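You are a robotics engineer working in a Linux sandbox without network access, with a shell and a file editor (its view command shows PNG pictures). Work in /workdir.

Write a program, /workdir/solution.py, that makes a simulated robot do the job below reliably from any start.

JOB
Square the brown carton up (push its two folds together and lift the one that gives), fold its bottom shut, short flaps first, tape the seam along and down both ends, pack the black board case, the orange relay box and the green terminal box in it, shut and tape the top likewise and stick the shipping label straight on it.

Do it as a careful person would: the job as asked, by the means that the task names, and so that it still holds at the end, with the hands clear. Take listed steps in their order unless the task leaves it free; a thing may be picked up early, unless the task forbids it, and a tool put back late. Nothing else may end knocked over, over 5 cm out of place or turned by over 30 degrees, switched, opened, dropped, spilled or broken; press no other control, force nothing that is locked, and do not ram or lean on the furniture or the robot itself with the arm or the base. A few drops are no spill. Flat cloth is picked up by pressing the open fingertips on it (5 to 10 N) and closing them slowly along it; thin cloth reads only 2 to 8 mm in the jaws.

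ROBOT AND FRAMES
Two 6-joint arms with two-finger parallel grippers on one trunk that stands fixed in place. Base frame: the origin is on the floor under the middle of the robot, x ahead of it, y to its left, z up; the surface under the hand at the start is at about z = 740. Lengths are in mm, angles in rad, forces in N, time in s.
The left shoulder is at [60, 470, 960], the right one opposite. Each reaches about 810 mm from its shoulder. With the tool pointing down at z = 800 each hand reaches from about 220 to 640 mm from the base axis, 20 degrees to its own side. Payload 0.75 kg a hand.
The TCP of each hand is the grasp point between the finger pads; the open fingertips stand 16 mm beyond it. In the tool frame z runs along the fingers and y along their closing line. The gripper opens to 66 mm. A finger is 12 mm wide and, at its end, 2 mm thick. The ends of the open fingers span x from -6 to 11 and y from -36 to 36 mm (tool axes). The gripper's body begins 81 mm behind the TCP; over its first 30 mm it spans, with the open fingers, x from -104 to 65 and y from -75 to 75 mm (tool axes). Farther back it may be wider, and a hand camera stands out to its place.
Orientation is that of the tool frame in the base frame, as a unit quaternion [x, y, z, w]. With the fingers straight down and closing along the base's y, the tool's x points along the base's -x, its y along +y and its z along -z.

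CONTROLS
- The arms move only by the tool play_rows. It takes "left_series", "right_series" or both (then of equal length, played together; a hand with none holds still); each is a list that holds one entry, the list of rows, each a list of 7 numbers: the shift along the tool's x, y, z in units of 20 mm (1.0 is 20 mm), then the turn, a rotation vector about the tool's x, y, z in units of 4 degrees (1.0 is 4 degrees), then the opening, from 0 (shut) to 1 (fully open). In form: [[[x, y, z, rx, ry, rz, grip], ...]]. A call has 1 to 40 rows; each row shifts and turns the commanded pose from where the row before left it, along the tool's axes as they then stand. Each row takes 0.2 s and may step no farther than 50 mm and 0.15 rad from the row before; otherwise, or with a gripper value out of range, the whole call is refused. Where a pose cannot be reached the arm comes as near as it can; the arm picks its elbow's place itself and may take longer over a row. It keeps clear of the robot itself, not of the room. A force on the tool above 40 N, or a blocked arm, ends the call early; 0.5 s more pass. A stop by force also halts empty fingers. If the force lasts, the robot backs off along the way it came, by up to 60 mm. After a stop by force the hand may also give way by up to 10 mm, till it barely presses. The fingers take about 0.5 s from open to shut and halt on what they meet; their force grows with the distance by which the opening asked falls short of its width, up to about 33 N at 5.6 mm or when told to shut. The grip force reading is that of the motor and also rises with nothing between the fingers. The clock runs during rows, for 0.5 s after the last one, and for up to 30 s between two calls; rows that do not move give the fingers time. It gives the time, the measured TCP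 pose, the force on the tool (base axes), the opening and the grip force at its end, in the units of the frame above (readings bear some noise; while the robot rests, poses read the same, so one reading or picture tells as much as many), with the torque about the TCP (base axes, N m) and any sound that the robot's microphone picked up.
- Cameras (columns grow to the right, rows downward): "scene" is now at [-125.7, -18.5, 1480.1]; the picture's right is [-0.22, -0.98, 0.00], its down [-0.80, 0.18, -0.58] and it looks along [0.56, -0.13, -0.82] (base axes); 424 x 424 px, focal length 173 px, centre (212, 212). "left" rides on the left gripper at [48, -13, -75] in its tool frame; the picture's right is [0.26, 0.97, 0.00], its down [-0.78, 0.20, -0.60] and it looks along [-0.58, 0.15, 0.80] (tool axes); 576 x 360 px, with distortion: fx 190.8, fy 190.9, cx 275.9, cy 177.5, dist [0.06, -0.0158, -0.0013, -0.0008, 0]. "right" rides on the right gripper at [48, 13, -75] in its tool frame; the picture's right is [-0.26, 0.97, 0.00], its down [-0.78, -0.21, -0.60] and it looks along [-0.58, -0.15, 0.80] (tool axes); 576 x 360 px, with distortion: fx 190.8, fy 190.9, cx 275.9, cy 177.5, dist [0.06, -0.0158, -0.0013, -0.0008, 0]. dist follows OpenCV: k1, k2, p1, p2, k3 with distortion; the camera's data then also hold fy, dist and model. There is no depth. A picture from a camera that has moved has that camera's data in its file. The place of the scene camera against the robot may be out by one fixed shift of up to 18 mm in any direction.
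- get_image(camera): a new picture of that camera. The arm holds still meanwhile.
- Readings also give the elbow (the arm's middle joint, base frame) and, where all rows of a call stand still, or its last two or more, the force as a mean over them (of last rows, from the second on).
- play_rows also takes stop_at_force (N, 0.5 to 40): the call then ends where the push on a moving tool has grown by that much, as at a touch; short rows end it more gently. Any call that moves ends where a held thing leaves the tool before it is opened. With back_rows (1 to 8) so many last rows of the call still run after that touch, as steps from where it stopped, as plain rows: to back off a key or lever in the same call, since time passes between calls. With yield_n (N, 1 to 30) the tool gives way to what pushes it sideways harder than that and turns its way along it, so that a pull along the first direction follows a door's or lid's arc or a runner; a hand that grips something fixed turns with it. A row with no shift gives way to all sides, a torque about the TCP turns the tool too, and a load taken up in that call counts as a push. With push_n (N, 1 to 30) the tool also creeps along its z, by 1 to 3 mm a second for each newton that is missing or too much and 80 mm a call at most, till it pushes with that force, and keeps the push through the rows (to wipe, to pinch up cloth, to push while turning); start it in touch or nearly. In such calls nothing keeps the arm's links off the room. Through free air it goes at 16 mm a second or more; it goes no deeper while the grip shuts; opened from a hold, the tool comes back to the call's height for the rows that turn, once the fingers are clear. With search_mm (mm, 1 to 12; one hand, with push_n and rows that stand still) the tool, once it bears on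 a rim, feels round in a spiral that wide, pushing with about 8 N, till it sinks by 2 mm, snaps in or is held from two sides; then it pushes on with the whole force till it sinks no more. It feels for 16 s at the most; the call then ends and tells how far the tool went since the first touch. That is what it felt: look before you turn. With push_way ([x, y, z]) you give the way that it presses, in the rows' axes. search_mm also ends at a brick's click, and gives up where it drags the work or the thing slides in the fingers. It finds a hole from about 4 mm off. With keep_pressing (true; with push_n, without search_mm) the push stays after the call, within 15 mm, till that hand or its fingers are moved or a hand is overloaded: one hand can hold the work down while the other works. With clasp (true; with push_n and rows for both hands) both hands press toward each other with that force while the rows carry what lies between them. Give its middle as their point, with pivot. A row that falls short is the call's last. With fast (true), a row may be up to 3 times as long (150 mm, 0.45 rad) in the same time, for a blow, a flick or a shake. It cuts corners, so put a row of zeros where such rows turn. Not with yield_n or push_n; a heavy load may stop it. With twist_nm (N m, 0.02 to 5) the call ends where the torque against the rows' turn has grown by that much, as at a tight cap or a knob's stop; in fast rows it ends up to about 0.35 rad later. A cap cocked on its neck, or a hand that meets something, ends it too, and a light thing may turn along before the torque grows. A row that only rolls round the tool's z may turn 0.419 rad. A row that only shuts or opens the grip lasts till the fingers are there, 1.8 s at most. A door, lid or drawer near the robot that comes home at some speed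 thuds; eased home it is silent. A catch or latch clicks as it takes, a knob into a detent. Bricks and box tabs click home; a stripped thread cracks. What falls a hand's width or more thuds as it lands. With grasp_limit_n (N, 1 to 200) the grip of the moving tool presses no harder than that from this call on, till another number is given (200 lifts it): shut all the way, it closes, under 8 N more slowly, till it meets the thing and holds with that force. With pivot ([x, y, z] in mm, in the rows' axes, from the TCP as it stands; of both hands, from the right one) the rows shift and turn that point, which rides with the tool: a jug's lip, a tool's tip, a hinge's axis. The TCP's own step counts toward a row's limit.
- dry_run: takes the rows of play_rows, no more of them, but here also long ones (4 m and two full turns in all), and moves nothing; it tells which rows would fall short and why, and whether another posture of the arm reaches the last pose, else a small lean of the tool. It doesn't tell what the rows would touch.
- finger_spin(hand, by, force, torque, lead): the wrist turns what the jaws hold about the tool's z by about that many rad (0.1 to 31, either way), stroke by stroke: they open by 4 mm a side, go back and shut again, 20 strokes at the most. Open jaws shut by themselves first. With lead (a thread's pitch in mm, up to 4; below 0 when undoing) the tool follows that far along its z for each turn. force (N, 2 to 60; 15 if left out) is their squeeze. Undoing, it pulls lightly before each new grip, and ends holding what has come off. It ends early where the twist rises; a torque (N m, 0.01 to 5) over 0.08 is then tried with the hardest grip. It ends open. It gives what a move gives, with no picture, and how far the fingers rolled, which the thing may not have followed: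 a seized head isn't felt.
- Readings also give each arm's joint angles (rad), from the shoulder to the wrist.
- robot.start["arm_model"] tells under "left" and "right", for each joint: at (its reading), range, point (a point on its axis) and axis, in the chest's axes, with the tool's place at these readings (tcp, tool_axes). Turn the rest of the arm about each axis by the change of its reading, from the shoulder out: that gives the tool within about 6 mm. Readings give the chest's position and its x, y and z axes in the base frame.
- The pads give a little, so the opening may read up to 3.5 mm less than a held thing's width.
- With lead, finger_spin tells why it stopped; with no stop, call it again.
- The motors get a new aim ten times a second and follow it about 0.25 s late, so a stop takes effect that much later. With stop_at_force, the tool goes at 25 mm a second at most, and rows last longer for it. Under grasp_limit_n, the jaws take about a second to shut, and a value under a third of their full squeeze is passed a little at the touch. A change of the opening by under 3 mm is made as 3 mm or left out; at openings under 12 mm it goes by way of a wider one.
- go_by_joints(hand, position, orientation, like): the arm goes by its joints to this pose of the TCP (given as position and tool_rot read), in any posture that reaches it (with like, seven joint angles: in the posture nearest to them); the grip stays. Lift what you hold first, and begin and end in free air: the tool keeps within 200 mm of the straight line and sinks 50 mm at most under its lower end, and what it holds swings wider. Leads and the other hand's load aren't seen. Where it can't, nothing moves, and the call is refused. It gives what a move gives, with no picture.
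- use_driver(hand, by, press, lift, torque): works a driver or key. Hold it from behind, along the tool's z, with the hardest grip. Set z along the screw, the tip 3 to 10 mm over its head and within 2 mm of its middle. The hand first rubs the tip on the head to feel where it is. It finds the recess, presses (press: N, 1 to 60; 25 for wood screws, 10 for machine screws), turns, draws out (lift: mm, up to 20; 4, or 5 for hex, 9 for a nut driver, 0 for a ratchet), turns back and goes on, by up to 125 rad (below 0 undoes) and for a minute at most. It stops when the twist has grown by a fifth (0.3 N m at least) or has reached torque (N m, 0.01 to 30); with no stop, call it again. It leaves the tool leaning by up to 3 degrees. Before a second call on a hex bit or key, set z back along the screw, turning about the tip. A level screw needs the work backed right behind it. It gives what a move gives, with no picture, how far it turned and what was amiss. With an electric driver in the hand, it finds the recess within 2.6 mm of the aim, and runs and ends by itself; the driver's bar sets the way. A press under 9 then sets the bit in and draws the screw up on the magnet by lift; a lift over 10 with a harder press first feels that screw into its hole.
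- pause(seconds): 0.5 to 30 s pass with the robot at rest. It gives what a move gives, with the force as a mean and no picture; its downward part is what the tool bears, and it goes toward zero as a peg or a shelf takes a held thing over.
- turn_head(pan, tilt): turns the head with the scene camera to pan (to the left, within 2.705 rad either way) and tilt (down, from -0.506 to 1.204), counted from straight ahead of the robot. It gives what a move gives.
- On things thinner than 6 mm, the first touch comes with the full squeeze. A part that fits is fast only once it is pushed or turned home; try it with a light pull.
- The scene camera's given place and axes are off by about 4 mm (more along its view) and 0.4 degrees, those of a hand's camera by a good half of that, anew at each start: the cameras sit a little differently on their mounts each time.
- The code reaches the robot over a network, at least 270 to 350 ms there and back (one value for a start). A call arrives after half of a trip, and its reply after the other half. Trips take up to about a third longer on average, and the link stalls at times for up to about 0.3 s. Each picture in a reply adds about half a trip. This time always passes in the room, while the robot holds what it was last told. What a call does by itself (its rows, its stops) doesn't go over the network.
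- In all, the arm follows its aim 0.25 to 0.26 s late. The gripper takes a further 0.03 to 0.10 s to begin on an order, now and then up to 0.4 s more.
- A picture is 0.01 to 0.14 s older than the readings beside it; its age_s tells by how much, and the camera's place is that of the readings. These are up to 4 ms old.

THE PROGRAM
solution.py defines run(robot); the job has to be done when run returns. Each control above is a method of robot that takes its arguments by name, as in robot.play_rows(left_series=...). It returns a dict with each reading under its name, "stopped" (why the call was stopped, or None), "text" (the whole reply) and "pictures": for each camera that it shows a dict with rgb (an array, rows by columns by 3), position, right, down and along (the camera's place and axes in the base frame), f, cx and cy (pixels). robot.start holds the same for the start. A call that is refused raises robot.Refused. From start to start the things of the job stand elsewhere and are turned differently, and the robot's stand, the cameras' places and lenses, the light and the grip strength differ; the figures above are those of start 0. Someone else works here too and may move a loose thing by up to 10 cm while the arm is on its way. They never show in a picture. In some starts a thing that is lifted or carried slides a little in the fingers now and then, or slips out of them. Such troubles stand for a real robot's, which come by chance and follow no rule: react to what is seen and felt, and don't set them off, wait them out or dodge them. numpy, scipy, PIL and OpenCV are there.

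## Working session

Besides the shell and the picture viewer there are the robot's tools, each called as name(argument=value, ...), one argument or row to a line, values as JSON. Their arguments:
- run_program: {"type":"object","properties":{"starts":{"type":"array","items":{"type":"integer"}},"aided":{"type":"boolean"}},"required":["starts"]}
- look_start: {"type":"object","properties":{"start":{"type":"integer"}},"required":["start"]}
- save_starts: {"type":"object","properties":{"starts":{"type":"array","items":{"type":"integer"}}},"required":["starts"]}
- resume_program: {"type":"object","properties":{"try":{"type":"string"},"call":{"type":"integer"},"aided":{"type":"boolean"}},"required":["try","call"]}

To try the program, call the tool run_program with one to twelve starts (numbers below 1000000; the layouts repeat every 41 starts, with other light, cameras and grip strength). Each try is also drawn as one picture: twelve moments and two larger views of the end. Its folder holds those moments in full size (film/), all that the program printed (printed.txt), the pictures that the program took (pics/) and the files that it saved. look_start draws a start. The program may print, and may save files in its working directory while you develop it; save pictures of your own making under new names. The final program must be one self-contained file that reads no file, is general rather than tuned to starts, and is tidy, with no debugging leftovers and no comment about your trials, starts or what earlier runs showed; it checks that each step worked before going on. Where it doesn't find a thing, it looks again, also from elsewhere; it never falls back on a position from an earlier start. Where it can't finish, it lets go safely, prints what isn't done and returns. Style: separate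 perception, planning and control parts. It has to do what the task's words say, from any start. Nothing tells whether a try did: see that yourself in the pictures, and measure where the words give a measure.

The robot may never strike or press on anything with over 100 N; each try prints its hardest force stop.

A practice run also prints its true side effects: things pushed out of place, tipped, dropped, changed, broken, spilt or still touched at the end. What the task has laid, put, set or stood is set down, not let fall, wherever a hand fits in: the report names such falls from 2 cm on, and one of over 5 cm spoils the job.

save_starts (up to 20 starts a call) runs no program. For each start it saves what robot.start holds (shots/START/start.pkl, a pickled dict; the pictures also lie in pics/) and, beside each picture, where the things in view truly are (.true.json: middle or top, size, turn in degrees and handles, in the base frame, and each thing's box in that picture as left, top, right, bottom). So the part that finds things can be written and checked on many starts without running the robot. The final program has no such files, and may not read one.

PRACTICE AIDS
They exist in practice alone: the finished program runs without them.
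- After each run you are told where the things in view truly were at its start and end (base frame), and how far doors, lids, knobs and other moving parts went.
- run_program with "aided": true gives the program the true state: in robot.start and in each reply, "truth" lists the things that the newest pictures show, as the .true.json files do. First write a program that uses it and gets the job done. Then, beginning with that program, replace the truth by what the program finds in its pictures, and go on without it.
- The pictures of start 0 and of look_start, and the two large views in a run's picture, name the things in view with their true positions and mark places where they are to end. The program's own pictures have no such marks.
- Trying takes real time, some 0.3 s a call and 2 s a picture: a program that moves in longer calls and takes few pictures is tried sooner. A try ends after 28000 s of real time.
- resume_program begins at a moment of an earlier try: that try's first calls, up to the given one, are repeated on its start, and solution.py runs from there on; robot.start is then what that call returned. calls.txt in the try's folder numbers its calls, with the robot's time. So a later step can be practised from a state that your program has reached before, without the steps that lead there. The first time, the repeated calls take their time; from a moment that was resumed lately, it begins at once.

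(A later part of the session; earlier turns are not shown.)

```bash
cd /workdir && cat src/vision.py src/see.py src/replay.py src/dev.py
```

```text
# ---------------------------------------------------------------- perception: cameras and outlines
class View:
    """A picture and the camera that took it."""

    def __init__(self, picture, arm=None):
        self.rgb = cv2.GaussianBlur(np.asarray(picture["rgb"], np.float32), (0, 0), 0.7)
        self.focal = vec(picture["f"], picture.get("fy", picture["f"]))
        self.centre = vec(picture["cx"], picture["cy"])
        self.dist = np.array(picture.get("dist", np.zeros(5)), float)
        self.given = Pose(picture["position"], axes(picture["along"], x=np.array(picture["right"], float)))
        self.hand, self.pose = None, self.given
        if arm is not None:
            self.hand, self.q_read = arm.hand, arm.q_read
            self.on_tool = tool_pose(arm.hand, arm.q_read).inv() @ self.given
            self.pose = self.calibrated(arm.zero, arm.mount)
        self.value = self.rgb.mean(2)
        self.warmth = self.rgb[..., 0] - self.rgb[..., 2]

    def calibrated(self, zero, mount):
        return tool_pose(self.hand, self.q_read + zero) @ self.on_tool @ mount

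    def project(self, points, pose=None):
        pose = pose or self.pose
        c = (points - pose.p) @ pose.R
        depth = np.maximum(c[..., 2], 1e-3)
        x, y = c[..., 0] / depth, c[..., 1] / depth
        k1, k2, p1, p2, k3 = self.dist
        r2 = np.minimum(x * x + y * y, 4.2)
        gain = 1 + r2 * (k1 + r2 * (k2 + r2 * k3))
        bent = np.stack([x * gain + 2 * p1 * x * y + p2 * (r2 + 2 * x * x),
                         y * gain + p1 * (r2 + 2 * y * y) + 2 * p2 * x * y], -1)
        return np.clip(self.centre + self.focal * bent, -1e4, 1e4)

    def sample(self, image, uv):
        """The image at these pixels; nan outside the picture."""
        return ndimage.map_coordinates(image, [uv[..., 1], uv[..., 0]], order=1, cval=np.nan)

    def from_above(self, height, scale=2.0):
        """The picture as a map of the bench, right for what lies at that height; and each cell's place."""
        x, y = np.meshgrid(np.arange(150, 850, scale), np.arange(-850, 450, scale), indexing="ij")
        places = np.stack([x, y, np.full_like(x, height)], -1)
        uv = self.project(places).astype(np.float32)
        return cv2.remap(self.rgb, uv[..., 0], uv[..., 1], cv2.INTER_LINEAR), places


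def rays_hit(blocks, eye, points, limit=np.inf):
    """Whether the rays from the eye through the points meet a block (pose, half size); limit 1 is at the point."""
    hit = np.zeros(len(points), bool)
    for pose, half in blocks:
        origin, way = pose.inv() @ eye, (points - eye) @ pose.R
        way[np.abs(way) < 1e-9] = 1e-9
        a, b = (-half - origin) / way, (half - origin) / way
        enter, leave = np.minimum(a, b).max(1), np.maximum(a, b).min(1)
        hit |= (enter < leave) & (enter < limit) & (leave > 0)
    return hit


class Outline:
    """Points on the outline of a group of blocks as an eye sees it, each tied to its block."""

    def __init__(self, blocks, eye, spacing=6.0):
        found = []
        for index, (pose, half) in enumerate(blocks):
            origin = pose.inv() @ eye
            for a, side_b, side_c in itertools.product(range(3), (-1, 1), (-1, 1)):
                b, c = (a + 1) % 3, (a + 2) % 3
                sees_b, sees_c = side_b * origin[b] > half[b], side_c * origin[c] > half[c]
                if half[a] < spacing or sees_b == sees_c:
                    continue
                count = int(2 * half[a] / spacing)
                local = np.zeros((count, 3))
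                local[:, a] = half[a] * ((2 * np.arange(count) + 1) / count - 1)
                local[:, b], local[:, c] = side_b * half[b], side_c * half[c]
                out = np.cross(np.eye(3)[a], local - origin)
                out *= (np.sign(side_b * out[:, b] + side_c * out[:, c]) / np.linalg.norm(out, axis=1))[:, None]
                breadth = 2 * half[c if sees_b else b] * np.abs(out[:, c if sees_b else b])
                found.append(np.column_stack([np.full(count, index), local, pose @ local, out @ pose.R.T,
                                              np.tile(pose.R[:, a], (count, 1)), breadth, np.full(count, half[c if sees_b else b])]))
        found = np.vstack(found)
        points, out = found[:, 4:7], found[:, 7:10]
        distance = np.linalg.norm(points - eye, axis=1)[:, None]
        found = found[~rays_hit(blocks, eye, points + 0.3 * out) & ~rays_hit(blocks, eye, points + 0.02 * distance * out)]
        self.index, self.local, self.points = found[:, 0].astype(int), found[:, 1:4], found[:, 4:7]
        self.out, self.along = found[:, 7:10], found[:, 10:13]
        self.rim = np.where(found[:, 14] < 4, found[:, 13], 0)      # how broad a board's cut edge shows beside it

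    def moved(self, blocks):
        R, p = np.array([pose.R for pose, _ in blocks]), np.array([pose.p for pose, _ in blocks])
        return np.einsum("nij,nj->ni", R[self.index], self.local) + p[self.index]


def find_edges(view, pose, outline, reach):
    """Near each outline point, the place where brown card ends: pixels, normals, and which were found."""
    uv = view.project(outline.points, pose)
    tangent = view.project(outline.points + 0.5 * outline.along, pose) - uv
    normal = tangent[:, ::-1] * vec(-1, 1) / (np.linalg.norm(tangent, axis=1)[:, None] + 1e-9)
    normal *= np.sign(((view.project(outline.points + 0.5 * outline.out, pose) - uv) * normal).sum(1))[:, None]
    steps = np.arange(-reach - 3, reach + 3.01, 0.5)
    line = uv[:, None] + normal[:, None] * steps[None, :, None]
    warmth, value = view.sample(view.warmth, line), view.sample(view.value, line)
    fall = np.nan_to_num(warmth[:, :-4] - warmth[:, 4:], nan=-1)
    fall[:, :4] = fall[:, -4:] = -1
    n, i = np.arange(len(uv)), np.clip(fall.argmax(1), 1, fall.shape[1] - 4)
    before, peak, after = fall[n, i - 1], fall[n, i], fall[n, i + 1]
    offset = steps[i + 2] + 0.25 * (before - after) / np.minimum(before - 2 * peak + after, -1e-6)
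    inner, outer = np.maximum(i - 3, 0), i + 7
    found = ((peak > 12) & (before > 0) & (after > 0) & (warmth[n, inner] > 15) & (warmth[n, outer] < 8)
             & (value[n, outer] > 60) & ((outline.points - pose.p) @ pose.R[:, 2] > 20))
    return uv + normal * offset[:, None], normal, found


def fit_outline(views, model, guess, spread, cameras=None, reaches=(12, 8, 5, 3), start=None):
    """Fit model(parameters) -> blocks to the card's outline in the views.

    spread is how far each parameter may be off the guess. Gives the parameters, their uncertainty and, for each
    view, how many outline points agree."""
    cameras = cameras or (lambda _: [view.pose for view in views])
    x = np.zeros(len(guess)) if start is None else (start - guess) / spread
    for reach in reaches:
        blocks, matches = model(guess + x * spread), []
        for view, pose in zip(views, cameras(guess + x * spread)):
            outline = Outline(blocks, pose.p)
            uv, normal, found = find_edges(view, pose, outline, reach)
            blur = view.focal[0] * outline.rim / np.linalg.norm(outline.points - pose.p, axis=1)
            matches.append((outline, uv, normal, found / (1 + 2 * blur)))

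        def misses(x):
            blocks = model(guess + x * spread)
            return [((view.project(outline.moved(blocks), pose) - uv) * normal).sum(1) * weight
                    for view, pose, (outline, uv, normal, weight) in zip(views, cameras(guess + x * spread), matches)]

        scale = reach / 6
        for _ in range(4):
            miss = np.concatenate(misses(x))
            slopes = np.column_stack([np.concatenate(misses(x + 1e-3 * e)) - miss for e in np.eye(len(x))]) / 1e-3
            trust = 1 / (1 + (miss / scale) ** 2) / (1 + scale) ** 2
            information = slopes.T @ (trust[:, None] * slopes) + np.eye(len(x))
            x = x - np.linalg.solve(information, slopes.T @ (trust * miss) + x)
    agree = [int(((np.abs(miss) < weight) & (weight > 0)).sum()) for miss, (*_, weight) in zip(misses(x), matches)]
    return guess + x * spread, spread * np.sqrt(np.diag(np.linalg.inv(information))), agree
# ---------------------------------------------------------------- perception: the things on the bench
ZERO_SPREAD = np.radians(vec(2, 2, 2, 4, 3, 3))
MOUNT_SPREAD = vec(2.3, 2.3, 4, 0.25, 0.25, 0.25)


def small_pose(x):
    return Pose(x[:3], from_rotvec(np.radians(x[3:])))


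def card_score(rgb):
    """+1 for the colour of card, 0 for what is too dark to tell, -1 for other colours."""
    r, g, b = np.moveaxis(rgb + 1, -1, 0)
    card = (b / r > 0.36) & (b / r < 0.8) & (g / r > 0.68) & (g / r < 0.95)
    return np.where(rgb.max(-1) < 55, 0, np.where(card, 1, -1)).astype(np.float32)


def find_flat_carton(view):
    """x, y and turn of the flat carton, roughly; None if it isn't seen."""
    scale = 4.0
    rgb, places = view.from_above(BENCH + 10, scale)
    score, best = card_score(rgb), (0.0, None)
    centre = vec(score.shape[1], score.shape[0]) / 2
    for yaw in np.arange(-180, 0, 2.0):
        to_map = cv2.getRotationMatrix2D(tuple(centre), 90 + yaw, 1.0)
        turned = cv2.warpAffine(score, to_map, (score.shape[1], score.shape[1]), flags=cv2.WARP_INVERSE_MAP | cv2.INTER_LINEAR)
        mean = cv2.blur(turned, (int(370 / scale) | 1, int(246 / scale) | 1), borderType=cv2.BORDER_CONSTANT)
        _, top, _, spot = cv2.minMaxLoc(mean)
        if top > best[0]:
            column, row = to_map @ vec(*spot, 1)
            middle = places[0, 0] + scale * vec(row, column, 0)
            best = (top, np.r_[(middle - 75 * rot(Z, yaw) @ X)[:2], yaw])
    return best[1] if best[0] > 0.6 else None


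def calibrate_arms(views, flat, known=None):
    """Joint zeros and camera mounts of both arms, and the flat carton's place, from hand pictures of it."""
    guess = np.r_[flat, np.zeros(24)]
    spread = np.r_[15, 15, 3, ZERO_SPREAD, MOUNT_SPREAD, ZERO_SPREAD, MOUNT_SPREAD]
    part = lambda p, hand: (p[3:9], small_pose(p[9:15])) if hand == "left" else (p[15:21], small_pose(p[21:27]))
    cameras = lambda p: [view.calibrated(*part(p, view.hand)) for view in views]
    p, doubt, agree = fit_outline(views, lambda p: lying(*p[:3]).blocks(), guess, spread, cameras,
                                  (36, 28, 20, 14, 10, 6, 4, 3), known)
    return p, doubt, agree, {hand: part(p, hand) for hand in HANDS}
import pickle, glob, os, json
class Replay:
    """dev only: records replies; replays the first calls of an earlier try"""
    def __init__(s,robot,run=None,call=0):
        s.robot=robot; s.n=0; s.call=call; s.old=[]; s.out=open('calls.pkl','wb') if robot is not None else open(os.devnull,'wb')
        s.Refused=robot.Refused if robot is not None else RuntimeError
        if run:
            f=open(glob.glob('/workdir/runs/%s*/calls.pkl'%run)[0],'rb')
            try:
                while len(s.old)<=call: s.old.append(pickle.load(f))
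            except EOFError: pass
            s.start=s.old[0][2]
        else: s.start=robot.start
        pickle.dump(('start',{},s.start),s.out); s.out.flush(); s.warned=False
    def __getattr__(s,name):
        def f(**kw):
            if s.n<s.call:
                if s.n+1>=len(s.old): raise SystemExit('end of record')
                n0,k0,r=s.old[s.n+1]
                if n0!=name: raise SystemExit('replay: call %d is %s, was %s'%(s.n+1,name,n0))
                if not s.warned and name=='play_rows':
                    for k in kw:
                        if k.endswith('series') and (k not in k0 or np.shape(kw[k])!=np.shape(k0[k]) or np.abs(np.array(kw[k])-k0[k]).max()>.02): print('replay differs from call',s.n+1); s.warned=True; break
                kw=k0
            elif s.robot is None: raise SystemExit('end of record')
            else: r=getattr(s.robot,name)(**kw)
            s.n+=1; pickle.dump((name,kw,r),s.out); s.out.flush()
            return r
        return f
import json, pickle, os, time, glob
np.set_printoptions(precision=1,suppress=True,linewidth=200)
LOG=open('log.txt','w'); RECF=open('recs.pkl','wb')
def log(*a): print(*a,file=LOG,flush=True)
I_=lambda v:'('+' '.join('%.0f'%x for x in v)+')'
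_Rig=Rig
class Rig(_Rig):
    quiet=False
    def __init__(s,robot):
        s.T={}; s.said={}; s.last=robot.start; s.seen=set(); s.note(robot.start); s.tag=''; _Rig.__init__(s,robot)
    @property
    def n(s): return s.robot.n
    def note(s,r):
        for t in r.get('truth') or []: s.T[t['name']]=t
        s.seen={t['name'] for t in r.get('truth') or []}
    def state(s):
        o=''
        for n in sorted(s.seen):
            t=s.T[n]
            if 'now' in t and n not in('brown carton back wall','brown carton right wall') and abs(t['now']-s.said.get(n,0))>(.7 if 'wall' in n else 1.5): s.said[n]=t['now']; o+=' '+''.join(w[0] for w in n.split()[2:-1]).upper()+('w=%.1f' if 'wall' in n else '=%.0f')%t['now']
        for n in ('brown carton','blue tape gun'):
            if n in s.seen:
                t=s.T[n]; d=' |%s %s y%d t%s'%(n.split()[-1],I_(t['centre']),t['yaw'],t.get('tilt'))
                v=np.r_[t['centre'],t['yaw'],t.get('tilt',0)]
                if np.abs(v-s.said.get(n,0)).max()>1.5 and not (n=='blue tape gun' and 20<s.right.gap<24): o+=d; s.said[n]=v
        return o
    def call(s,name,**kw):
        r=_Rig.call(s,name,**kw); s.note(r)
        if name=='get_image':
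            c=kw['camera']; rec=dict(n=s.n,cam=c,tag=s.tag,pic=r['pictures'][c],truth=r.get('truth'),last={k:v for k,v in s.last.items() if k not in ('pictures','truth','text')})
            if c!='scene': a=s.arms[c]; rec['cal']=(a.zero,a.mount.p,a.mount.R)
            rec['q']={h:a.q for h,a in s.arms.items()}
            pickle.dump(rec,RECF); RECF.flush(); s.tag=''
            if not s.quiet: log('#%d pic'%s.n,c,rec['tag'])
            return r
        s.last=r
        extra=[l for l in r['text'].split('\n') if not l.startswith(('time_s','left_','right_','chest','head','left joints','right joints','stops so far','stopped in'))]
        o='#%d'%s.n
        for h,a in s.arms.items():
            if h+'_series' in kw or kw.get('hand')==h:
                m=a.pose; o+=' %s%s e%s%.0f F%s'%(h[0].upper(),I_(m.p),I_(m.p-a.target.p),m.gap(a.target)[1],I_(a.force))+(' g%.1f'%a.gap if 0.3<a.gap<65 else '')
        if not s.quiet or extra or r['stopped']: log(o,s.state(),*[e[:200] for e in extra],(r['stopped'] or '')[:70])
        return r
    strict=True
    def play(s,*a,**k):
        ok=_Rig.play(s,*a,**k)
        if not ok and s.strict and 'stop_at_force' not in k and s.n>s.robot.call: raise Trouble('stopped')
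        return ok
    def pic(s,*cams,tag=''):
        for c in cams: s.tag=tag; v=s.look(c)
        return v
    def travel(s,h,pose,blocks=(),skin=None,margin=25,rest=0):
        a=s.arms[h]; q=pose if isinstance(pose,np.ndarray) else posture(h,pose); o=s.arms['left' if h=='right' else 'right']
        if joint_room(q)<0: raise Trouble('unreachable %s %s %s'%(h,pose.p,q))
        globals()['OLD_ROUTE']=lambda:s.n<152
        way=find_route(h,a.goal,q,hand_points(a.opening) if skin is None else skin,[BENCH_BLOCK,PLATE_BLOCK,*arm_blocks(o.hand,o.goal),*blocks],margin)
        return s.swing(**{h:way},rest=rest) if s.n<152 else s.cross(h,way)
def look_pose(h,eye,target,down): return Pose(eye,axes(np.asarray(target,float)-eye,y=down))@CAMERA[h].inv()
def tip(p,z,x=None,y=None,at=(2,0,16)):
    R=axes(z,x=x,y=y); return Pose(p-R@vec(*at),R)
def carton_true(b):
    """frame inside the front wall (x to right fold, y to top flaps, z inward) and opening angle"""
    T=b.T; c=vec(*T['brown carton']['centre']); A=[];Bv=[]
    for n,v in (('front bottom flap',-X),('front top flap',X),('back bottom flap',X),('back top flap',-X),('left wall',-Y),('back wall',-Y)):
        n='brown carton '+n
        if n in b.seen: A.append(v); Bv.append(T[n]['axis'])
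    R=Rotation.align_vectors(Bv,A)[0].as_matrix()
    return Pose(c+1.6*R[:,2],R),T['brown carton left wall']['now']
def box_true(b):
    F,th=carton_true(b); return Pose(F@vec(75*np.cos(np.radians(th)),0,75*np.sin(np.radians(th))),F.R),th
def gun_true(b,guess):
    from scipy.optimize import least_squares
    t=b.T['blue tape gun']; c=vec(*t['centre']); h=vec(*t['handles'][0])-c
    def f(w):
        R=from_rotvec(w)@guess
        return np.r_[R@vec(-93.7,-16.4,0)-h,(np.degrees(np.arccos(np.clip(R[2,2],-1,1)))-t['tilt'])*1.5,w*.3]
    return Pose(c,from_rotvec(least_squares(f,np.zeros(3)).x)@guess)
PARK=vec(-.1,-.55,1.5,0,1.5,0)
HIGH=[block((200,-1500,600),(1100,600,820)),block((620,-500,700),(900,100,1010))]
def calibrate(b,cache=True):
    key='/workdir/cal/%s.pkl'%'_'.join('%.0f'%x for x in b.robot.start['left_position']+b.robot.start['right_position'])
    if cache and os.path.exists(key):
        p=pickle.load(open(key,'rb'))
        for h,o in (('left',3),('right',15)): b.arms[h].calibrate(p[o:o+6],small_pose(p[o+6:o+12]))
        return p
    b.quiet=True
    b.swing(left=[PARK],right=[PARK]); flat=find_flat_carton(b.look('scene')); views=[]
    for h in HANDS:
        for q in calibration_postures(h,b.arms[h].goal,Pose((*flat[:2],743.2),rot(Z,flat[2])),HIGH+[PLATE_BLOCK]):
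            b.travel(h,q,HIGH,margin=45,rest=1); views.append(b.look(h))
        b.travel(h,PARK,HIGH,margin=45)
    t=time.time(); p,doubt,agree,parts=calibrate_arms(views,flat)
    log('flat',flat,p[:3],b.T.get('brown carton'),agree,time.time()-t)
    for h,o in (('left',3),('right',15)): log(h,np.degrees(p[o:o+6]).round(2).tolist(),p[o+6:o+12].round(2).tolist(),'sd',np.degrees(doubt[o:o+6]).round(2).tolist(),doubt[o+6:o+9]); b.arms[h].calibrate(*parts[h])
    try: pickle.dump(p,open(key,'wb'))
    except OSError as e: log(e)
    b.quiet=False
    return p
def felt(a):
    """force the arm exerts, from the joints' give"""
    J=np.array([joint_torques(a.hand,a.goal,[(5,a.target@(12*Z),e)]) for e in np.eye(3)]).T
    A=GIVE[:,None]*J; w=1/np.array([.1,.2,.2,.3,.3,1])
    return a.push+np.linalg.lstsq(A*w[:,None],(a.goal-a.q)*w,rcond=None)[0]
def carton_blocks(F,th=90): return Carton(F@Pose((75*np.cos(np.radians(th)),0,75*np.sin(np.radians(th))),rot(X,90)),th).blocks()
def true_carton(b,d,flipped=False,show=True):
    B,th=box_true(b); g=lambda e,ss:[b.T.get('brown carton %s %s flap'%(s,e),{}).get('now',0) for s in ss]
    K=B.shifted(d)@Pose(R=rot(X,90))
    if flipped: ss=('back','right','front','left'); c=Carton(K@Pose(R=rot(X,180)),180-th,g('top',ss),g('bottom',ss))
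    else: ss=('front','right','back','left'); c=Carton(K,th,g('bottom',ss),g('top',ss))
    if show: log('carton',c.pose.p,np.degrees(rotvec(c.pose.R)),'%.1f'%c.angle,c.upper,c.lower)
    return c
def level(c,z):
    return c.at(Pose((*c.pose.p[:2],z),axes(Z,x=c.pose.R[:,0])))
def peek(b,h,points,eye,blocks,tag=''):
    a=b.arms[h]; o=b.arms['left' if h=='right' else 'right']
    q=viewpoint(h,a.goal,np.atleast_2d(points),eye,[BENCH_BLOCK,PLATE_BLOCK,*arm_blocks(o.hand,o.goal),*blocks],a.opening)
    if q is None: return log('no viewpoint')
    try: b.travel(h,q,blocks,rest=1)
    except Trouble as e: return log(e)
    return b.pic(h,tag=tag)
def dry(b): return globals().get('DRY') and b.robot.n>=b.robot.call
```

```bash
cd /workdir && cat exp/sq.py exp/gun.py exp/p1.py
```

```text
def square(b,C,shift=40,pics=False,top=143,hold=0):
    """C: frame on the table under the front wall's middle"""
    v=C.R[:,1]; S=C.R[:,0]
    def L(s,z,til=25): return tip(C@vec(s,0,z),rot(v,-til)@-Z,x=-v)
    def fork(s,z,t=30,g=66):
        R=axes(rot(v,t)@-Z,x=-v); side=1 if R[2,1]<0 else -1
        return Pose(C@vec(s,0,z)-R@vec(2,side*g/2,16),R)
    def P(*c):
        if pics: b.pic(*c)
    b.travel('left',L(-125,70),HIGH[1:]); b.travel('right',fork(280,80),HIGH[1:])
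    b.move(left=(L(-122,14),0),right=(fork(272,20),66),pace=12)
    b.move(left=L(-120,3),right=fork(270,9),pace=4); b.settle('left','right')
    b.move(left=L(-112,3),right=fork(260,9),pace=4)
    b.move(left=18*S,right=-18*S)
    def at(th,f,down=0):
        a=np.radians(th); sh=np.interp(th,[15,75],[0,shift]); k=vec(110+150*np.cos(a),3.2+150*np.sin(a)); d=C.R@unit(vec(k[0]+110,0,k[1]))
        back=np.interp(th,[85,110,145],[0,90,160])
        return (L(-112+sh-back-np.interp(th,[30,85],[0,3]),np.interp(th,[20,60,90,120],[3,5,5,30]),np.interp(th,[40,80],[25,38])),f*S*np.interp(th,[75,90],[1,0])),(fork(k[0]+sh,k[1]),-f*d-down*Z)
    for grp in (((8,18,0),),((15,16,0),),((25,12,0),),((35,8,0),(45,6,0),(60,5,0)),((75,5,0),(85,5,3),(95,4,5),(105,4,3),(115,4,2)),[(t,4,1) for t in np.linspace(120,top,4)]):
        w=[at(*g) for g in grp]; b.move(left=[x[0] for x in w],right=[x[1] for x in w],pace=10)
    for k in range(hold): b.call('pause',seconds=5)
    P('scene')
    b.move(right=[at(t,f)[1] for t,f in zip(np.linspace(top-8,top-56,5),(3,2,1,0,0))],pace=8)
    b.move(left=L(-220,90,38),right=fork(150+shift,190),pace=15)
    P('scene')
def clasp(G,t,gap=0,push=0,op=40):
    """G: x along the clasp, y closing axis, z the side the hands lean to; origin between the contacts"""
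    o={}
    for h in HANDS:
        n=-SENSE[h]*G.R[:,0]; R=axes(n*np.cos(np.radians(t))-G.R[:,2]*np.sin(np.radians(t)),x=-G.R[:,2])
        lead=vec(2-6*np.tanh(t/8),0,16)
        o[h]=(Pose(G.p-n*(113.2+gap)-R@lead,R),op,push*n)
    return o
def ways(l): return {h:[x[h] for x in l] for h in HANDS}
def standup(b,B,spot):
    G=B@Pose((0,0,35))
    c=clasp(G,25,35)
    b.move(**{h:(c[h][0].shifted(30*Z),40) for h in HANDS}); b.move(**c); b.settle(*HANDS)
    b.move(**clasp(G,25),pace=6); b.move(**clasp(G,25,0,6))
    end=Pose((*spot[:2],740+124),rot(Z,spot[2])@rot(X,-90))
    def at(u,t,up):
        P=B.toward(end,u); a=np.radians(90*u); P.p[2]=740+up+124*np.sin(a)+78.2*np.cos(a); return clasp(P@Pose((0,0,35)),t,0,6)
    b.move(**at(0,25,12),pace=6)
    for us in ((.1,.2,.3,.4,.5),(.6,.7,.8,.9,1)): b.move(**ways([at(u,25-45*u,12) for u in us]),pace=12); b.pic('scene')
    b.move(**at(1,-20,0),pace=4)
    G=end@Pose((0,0,35)); b.move(**clasp(G,-20)); b.move(**clasp(G,-20,30),pace=8)
    return end
def truebox(b,d):
    B,th=box_true(b); log('box',B.p+d,np.degrees(rotvec(B.R@rot(Z,90))),th); return B.shifted(d)
def standup2(b,B,spot,th,let=True):
    """B box frame lying; right hand pinches the back bottom flap"""
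    a=np.radians(-52); z=vec(np.sin(a),np.cos(a),0); grip=Pose(vec(25+75*np.cos(np.radians(th)),-124+17,75*np.sin(np.radians(th))+1.6)-16*z,axes(z,x=-Y))
    P=B@grip
    end=Pose((*spot[:2],740+124),rot(Z,spot[2])@rot(X,-90))
    def at(u,up):
        Q=B.toward(end,u); a=np.radians(90*u); Q.p[2]=740+up+124*np.sin(a)+78.2*np.cos(a)
        sag=(48*np.cos(a)+75*np.sin(a))/75*(6 if spot[0]==375 else 1)*min(1,up/12)
        return Q@grip.turned(rot(X,-sag),vec(0,-48,76.6))
    pre=P.shifted(-20*B.R[:,1]).backed(20)
    room,path=follow('right',[pre,P]+[at(u,20) for u in np.linspace(0,1,5)]); log(room,path[0])
    b.move(left=b.left.target.shifted(vec(0,80,60)),right=30)
    b.travel('right',path[0],carton_blocks(B@Pose((0,0,-75)),th)+HIGH,margin=30); b.settle('right'); b.pic('right')
    b.move(right=P,pace=8); b.settle('right'); b.move(right=0,rest=3)
    b.move(right=at(0,20),pace=6)
    for us in ((.1,.2,.3,.4,.5),(.6,.7,.8,.9,1)): b.move(right=[at(u,20) for u in us],pace=12); b.pic('scene')
    b.move(right=[at(1,12),at(1,0)],pace=4)
    if not let: return end
    b.move(right=30,rest=2); b.move(right=b.right.target.shifted(50*Z),pace=10)
    return end
def touch(c,side,fold,r,s,R,M=1.):
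    """shut fingertips on the outside of a flap"""
    F=c.flap(side,fold); n=F.R[:,2]; k=R.T@n
    corner=vec(2+6*np.tanh(4*k[0]),2*np.tanh(4*k[1]),16)
    m=M*(0.52 if side%2==0 else 0.35)*np.clip(fold/12,0,1)
    return Pose(F@vec(s,r,-1.6)-R@corner,R),n*m/r*1000
def pinch(c,side,s,lean,depth=17):
    F=c.flap(side,c.upper[side]); z=F.R@vec(-np.sin(np.radians(lean)),-np.cos(np.radians(lean)),0)
    return Pose(F@vec(s,76-depth,0)-16*z,axes(z,x=-Z))
def short_flap(b,c,h,side,s,down=5):
    o='left' if h=='right' else 'right'; n=c.wall(side).R[:,2]; c=Carton(c.pose,90,c.upper)
    R=lambda t:axes(n*np.sin(np.radians(t))-Z*np.cos(np.radians(t)),x=-n)
    P=lambda f,r,t,M=1:touch(c,side,f,r,s,R(t),M)
    b.move(**{h:0}); b.travel(h,P(-22,62,45)[0],c.blocks()+HIGH); b.settle(h)
    for grp in (((0,62,45),(12,62,45),(30,62,45)),((45,60,45),(60,56,44)),((75,52,43),(90,48,42)),((100,46,42),(112,45,42)),((95,48,42,.2),(80,52,42,0),(55,62,42,0))):
        w=[P(*g) for g in grp]; b.move(**{h:w,o:[-f*vec(1,1,0)-down*Z for _,f in w]},pace=8)
    b.move(**{h:b.arms[h].target.backed(60)})
def long_flaps(b,c,sides,steps):
    def P(h,f,r,t,M=1):
        side=sides[h]; n=c.wall(side).R[:,2]; u=c.pose.R[:,0]; u=u*np.sign(u@(c.pose.p-SHOULDER[h]))
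        z=n*np.tan(np.radians(t))+u*np.tan(np.radians(35))-Z
        return touch(c,side,f,r,0,axes(z,y=np.cross(z,-u)),M)
    for h in HANDS: b.move(**{h:0}); b.travel(h,P(h,-20,62,30)[0],c.blocks()+HIGH); b.settle(h)
    for grp in steps: b.move(**{h:[P(h,*g) for g in grp] for h in HANDS},pace=8)
def shut_flaps(b,c,d,z=864,flipped=False):
    tc=lambda:level(true_carton(b,d,flipped),z)
    c=Carton(c.pose,90,c.upper)
    def R(side,t): n=c.wall(side).R[:,2]; return axes(n*np.sin(np.radians(t))-Z*np.cos(np.radians(t)),x=-n)
    H=lambda w:[-f*vec(1,1,0)-4*Z for _,f in w]
    def L(f,r,M=.8):
        P,F=touch(c,LEFT,f,r,76.6,R(LEFT,48),M); return P,F
    b.move(left=50); b.travel('left',L(-22,62)[0],c.blocks()+HIGH); b.settle('left')
    for grp in (((0,62,1),(12,62,1),(30,62,1)),((45,60),(60,58)),((80,52,.7),(97,48,.6))):
        w=[L(*g) for g in grp]; b.move(left=w,right=H(w),pace=8)
    b.move(left=0,right=np.zeros(3),rest=2); b.pic('left')
    b.move(right=30,rest=1); b.move(right=b.right.target.backed(50)); tc()
    P=lambda f,r,M=.8:touch(c,RIGHT,f,r,np.interp(f,[20,70],[-15,10]),R(RIGHT,45),M)
    b.move(right=0); b.travel('right',P(-22,62)[0],c.blocks()+HIGH); b.settle('right')
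    for grp in (((0,62,1),(12,62,1),(30,62,1)),((45,60),(60,58)),((80,52,.7),(97,50,.6))):
        w=[P(*g) for g in grp]; b.move(right=w,left=[f-3*Z for f in H(w)],pace=8)
    b.pic('scene')
    G=c.flap(BACK,0).inv()@b.left.target
    roll=lambda f:(c.flap(BACK,f)@G,-7*Z)
    b.move(left=[roll(f) for f in (10,20,30,38)],turn=3)
    b.move(right=(b.right.target.backed(90),np.zeros(3)),pace=12)
    c=Carton(tc().pose,90,(0,90,38,90)); u=-c.pose.R[:,0]; n=c.wall(FRONT).R[:,2]
    def Fr(f,r,t,M=.8):
        z=n*np.tan(np.radians(t))+u*np.tan(np.radians(40))-Z
        return touch(c,FRONT,f,r,-35,axes(z,y=np.cross(z,-u)),M)
    b.travel('right',Fr(-20,62,25)[0],c.blocks()+HIGH); b.settle('right')
    for grp in (((0,62,25,1),(12,62,25,1),(30,62,25,1)),((45,60,22),(60,58,18)),((75,55,12),(90,52,8))):
        w=[Fr(*g) for g in grp]; b.move(right=w,left=[f-3*Z for f in H(w)],pace=8)
    b.move(right=-15*Z,left=(roll(28)[0],np.zeros(3))); b.pic('scene')
    b.move(left=30,rest=1); b.move(left=b.left.target.backed(80),pace=12)
    c=Carton(tc().pose,90,(90,90,20,90))
    def Bk(f,M=.8):
        r=np.interp(f,[20,45,70,90],[60,55,48,42.6]); F=c.flap(BACK,f); Rr=R(LEFT,45)
        P=Pose(F@vec(-55,r,-1.6)-34*c.pose.R[:,1]-Rr@vec(8,0,16),Rr)
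        return P,F.R[:,2]*M*.52/r*1000*np.clip((f-15)/25,0,1)
    b.move(left=66); b.travel('left',Bk(5)[0].shifted(40*Z),c.blocks()+HIGH,margin=15); b.move(left=Bk(5),pace=10); b.settle('left')
    for grp in ((20,35,50),(65,80,90)):
        w=[Bk(f) for f in grp]; b.move(left=w,right=[-f*vec(1,1,0)*.5-15*Z for _,f in w],pace=8)
    b.move(left=-22*Z,right=-5*Z); b.move(right=(b.right.target.backed(90),np.zeros(3)),pace=12)
    b.pic('scene','right'); return tc()
ROLLER=vec(141,-50,0); GRIP=Pose((-55,-17,-9),axes(-Z,x=X)); GW=5.5*Z
def gun_at(p,u,P):
    a=np.radians(P); x=-(np.cos(a)*u+np.sin(a)*Z); y=-(np.sin(a)*u-np.cos(a)*Z); R=np.column_stack([x,y,np.cross(x,y)])
    return Pose(p-R@ROLLER,R)
HELD=GRIP
def inhand(b,d,H=GRIP,c=None):
    if dry(b): return H
    t=b.T['blue tape gun']; G0=b.right.pose@HELD.inv(); h=G0.R.T@(vec(*t['handles'][0])-t['centre']); h0=vec(-93.7,-16.4,0)
    w=np.cross(unit(h0),unit(h)); G=Pose(t['centre']+d,G0.R@from_rotvec(w)); h=G.inv()@b.right.pose
    log('   grip',h.p,np.degrees(w)[1:],*(('roller',(c.pose.inv()@(G@ROLLER))-48*Z) if c else ()))
    return h
def tilted(G,a,up=0):
    return (G.turned(rot(G.R@X,a),G@vec(141,-62,-29))@GRIP).shifted(up*Z)
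def take_gun(b,G,d,blocks):
    P=G@GRIP; P=P.turned(rot(G.R@X,6),P.p)
    q=solve_arm('right',P.backed(70),vec(0,0,0,-3,-.7,0)); log(np.degrees(q),np.degrees(solve_arm('right',P,q)))
    b.move(right=44); b.travel('right',q,blocks); log(np.degrees(b.right.q)); b.settle('right'); b.pic('right')
    b.move(right=P.backed(8),pace=10); b.settle('right'); b.move(right=P,pace=5); b.move(right=0,rest=3); inhand(b,d)
    b.move(right=[(tilted(G,a),3*Z) for a in (15,30,45,60)],turn=4); inhand(b,d); log(np.degrees(b.right.goal))
    P=tilted(G,60,20); b.move(right=(P.turned(rot(Z,-10),P.p),GW),pace=10); inhand(b,d); b.pic('right')
def gun_blocks(G): return [(G@p,h) for p,h in (block((-157,-29,-16),(-30,-5,16)),block((-40,-48,-29),(90,66,29)),block((90,-63,-29),(154,20,29)))]
def gun_skin(H): return np.vstack([hand_points(22)]+[H.inv()@(p@(h*_grid((-1,1,3),(-1,1,3),(-1,1,2)))) for p,h in gun_blocks(Pose())])
def put_gun(b,G,d,H,blocks):
    P=tilted(G,60,20); q=solve_arm('right',P.shifted(60*Z),vec(0,0,0,-2.5,-1.5,-1)); b.travel('right',q,blocks,gun_skin(H),margin=25); b.move(right=(P,GW)); b.settle('right'); inhand(b,d)
    b.move(right=(tilted(G,60),3*Z),pace=5); b.move(right=[tilted(G,a) for a in (45,30,15)]+[(tilted(G,5.5),0*Z)],turn=4); inhand(b,d)
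    b.move(right=44,rest=2); b.move(right=b.right.target.backed(70),pace=12)
def tape_ways(c,H):
    u=-c.pose.R[:,0]; T=c.pose@(49.6*Z)
    W=lambda s,z,P,N=0,D=0,a=0:(gun_at(T+s*u+z*Z,u,P)@H,GW+rot(np.cross(Z,u),a)@(D*u-N*Z))
    def arc(end,a,P,N,off):
        s,k=np.sin(np.radians(a)),np.cos(np.radians(a)); return W(end*113.2+(13-off)*s,13*k,P,N,1.5,a)
    w={}
    w['near']=[W(-200,-20,85),W(-150,-64,88)]
    w['touch']=[W(-128,-60,92),W(-104,-60,92,6,0,-90)]
    w['up']=[W(-104,-48,92,6,2,-90),W(-104,-4,94,6,2,-90)]
    w['corner']=[W(-104,6,98,5,2,-70),W(-102,12,104,5,2,-35),W(-98,13,106,7,3)]
    w['half']=[W(-80,13,106,9,4),W(20,13,106,9,4)]
    w['rest']=[W(96,13,106,9,4),W(106,12,98,8,4)]
    w['over']=[W(111,8,78,7,3,25),W(113,2,55,6,3,55),W(114,-8,34,6,3,85)]
    w['down']=[W(114,-25,30,6,3,90),W(114,-52,30,6,3,90)]
    w['cut']=[W(135,-60,38),W(190,-66,70),W(240,-50,88)]
    return w
def steady(c,x=-90,y=60,tilt=50,side=40,roll=0):
    lean=c.pose.R@rot(Z,-side)@-X; z=-(np.sin(np.radians(tilt))*lean+np.cos(np.radians(tilt))*Z)
    R=axes(z,x=-Z)@rot(Z,roll); k=R.T@-Z
    return Pose(c.pose@vec(x,y,49.6)-R@vec(2+6*np.tanh(4*k[0]),2*np.tanh(4*k[1]),16),R)
def roller_at(c,H,s,z,P,F=(0,0),lead=0):
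    """F: push along u and up"""
    u=-c.pose.R[:,0]; T=c.pose@(49.6*Z); p=gun_at(T+s*u+z*Z,u,P)@H
    return p.turned(rot(np.cross(Z,u),-lead),p.p),GW+F[0]*u+F[1]*Z
def tape_first(b,c,d,H,N=8):
    W=lambda *a:roller_at(c,H,*a); u=-c.pose.R[:,0]
    def go(*w,pace=6,hold=0):
        b.move(right=list(w),left=[-22*Z-hold*(x[1]@u)*u for x in w],pace=pace,turn=3); inhand(b,d,H,c)
    go(W(-127,-8,142),W(-124,-10,142,(N,-.3*N),2),hold=1); go(W(-124,-16,142,(N,-.43*N),2),W(-124,-35,142,(N,-.43*N),2),hold=1); go(W(-124,-62,142,(N,-.43*N),2),hold=1)
    go(W(-136,-55,142),W(-136,5,125),W(-128,24,110),W(-104,22,98)); H=inhand(b,d,H,c)
    go(W(-104,13,98,(0,-3),-1),W(-104,10,98,(0,-11),-2)); go(W(-90,10,104,(3,-11))); go(W(5,10,104,(3,-11)))
    return H
def tape_rest(b,c,d,H,N=8):
    W=lambda *a:roller_at(c,H,*a); u=-c.pose.R[:,0]
    def go(*w,pace=6,hold=0):
        b.move(right=list(w),left=[-18*Z-hold*(x[1]@u)*u for x in w],pace=pace,turn=3); inhand(b,d,H,c)
    go(W(100,10,104,(3,-11)),hold=1); go(W(102,20,100),W(125,20,70),W(136,5,40),W(136,-10,28)); b.settle('right'); H=inhand(b,d,H,c); b.pic('left')
    go(W(127,-10,28),W(124,-12,28,(-N,-.3*N),-2),hold=1); go(W(124,-18,28,(-N,-.43*N),-2),W(124,-35,28,(-N,-.43*N),-2),hold=1); go(W(124,-62,28,(-N,-.43*N),-2),hold=1); b.pic('left')
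    go(W(135,-58,40)); go(W(190,-60,70),W(240,-50,88),pace=8); b.pic('left')
    return H
def tape(b,c,d,z,flipped=False):
    H=inhand(b,d,GRIP,c); W=lambda *a:roller_at(c,H,*a)
    b.move(right=[gun_at(vec(540,-600,840),rot(Z,140)@X,25)@H,W(-220,10,100),W(-150,-8,142)]); H=inhand(b,d,H,c); b.move(right=W(-140,-8,142)); b.settle('right'); b.pic('scene')
    H=tape_first(b,c,d,H); b.pic('left','scene')
    if not dry(b) and b.right.pose.gap(b.right.target)[0]>18: raise Trouble('caught')
    b.move(left=(b.left.target.backed(15),0*Z),pace=8); b.move(left=b.left.target.backed(60))
    c=level(true_carton(b,d,flipped),z)
    S=steady(c,-95,62,58,42,0); room,path=follow('left',[S.shifted(30*Z),S])
    b.move(left=0); b.travel('left',path[0],c.blocks()+gun_blocks(b.right.target@H.inv())+HIGH,margin=20); b.settle('left')
    b.move(left=S,pace=6); b.move(left=-18*Z)
    H=tape_rest(b,c,d,H)
    b.move(right=[W(200,50,80),W(100,70,85)])
    b.move(left=(b.left.target.backed(15),0*Z),pace=8); b.move(left=b.left.target.backed(60))
    return H
exec(open('/workdir/exp/sq.py').read())
exec(open('/workdir/exp/gun.py').read())
SPOT=Pose((380,-150,864),rot(Z,-65))
def part1(b):
    p=calibrate(b); b.swing(left=[PARK],right=[PARK])
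    d=np.r_[p[:2]-b.T['brown carton']['centre'][:2],0]; s17=p[0]>400
    square(b,Pose((*p[:2],740),rot(Z,p[2])),pics=True,top=143 if s17 else 135,hold=0 if s17 else 3)
    B=truebox(b,d); standup2(b,B,(385,-118,-81),85,False)
    c=level(true_carton(b,d),864); c=c.at(c.pose.shifted(c.pose.R[:,0]*9)); M=SPOT.shifted(vec(5,-8,0))@c.pose.inv(); P=b.right.target
    b.move(right=[P.shifted(20*Z),(M@P).shifted(20*Z),(M@P).shifted(4*Z)],pace=6,turn=2)
    if dry(b): globals()["true_carton"]=lambda *a,**k:Carton(SPOT.shifted(vec(5,-8,0)))
    c=level(true_carton(b,d),864); c=c.at(c.pose.shifted(c.pose.R[:,0]*9))
    c=shut_flaps(b,c,d)
    t=b.T['blue tape gun']; G=Pose(t['centre'],rot(Z,t['yaw'])).shifted(d)
    take_gun(b,G,d,c.blocks()+HIGH)
    H=tape(b,c,d,864)
    b.pic('scene'); c=level(true_carton(b,d),864); blocks=c.blocks()+HIGH
    put_gun(b,G,d,H,blocks)
    b.move(left=66); peek(b,'left',c.pose@np.array([(-113,0,50),(-113,0,-50)]),c.pose@vec(-230,0,60),blocks)
    peek(b,'right',c.pose@np.array([(113,0,50),(113,0,-50)]),c.pose@vec(240,0,60),blocks)
    return c,d,G
```

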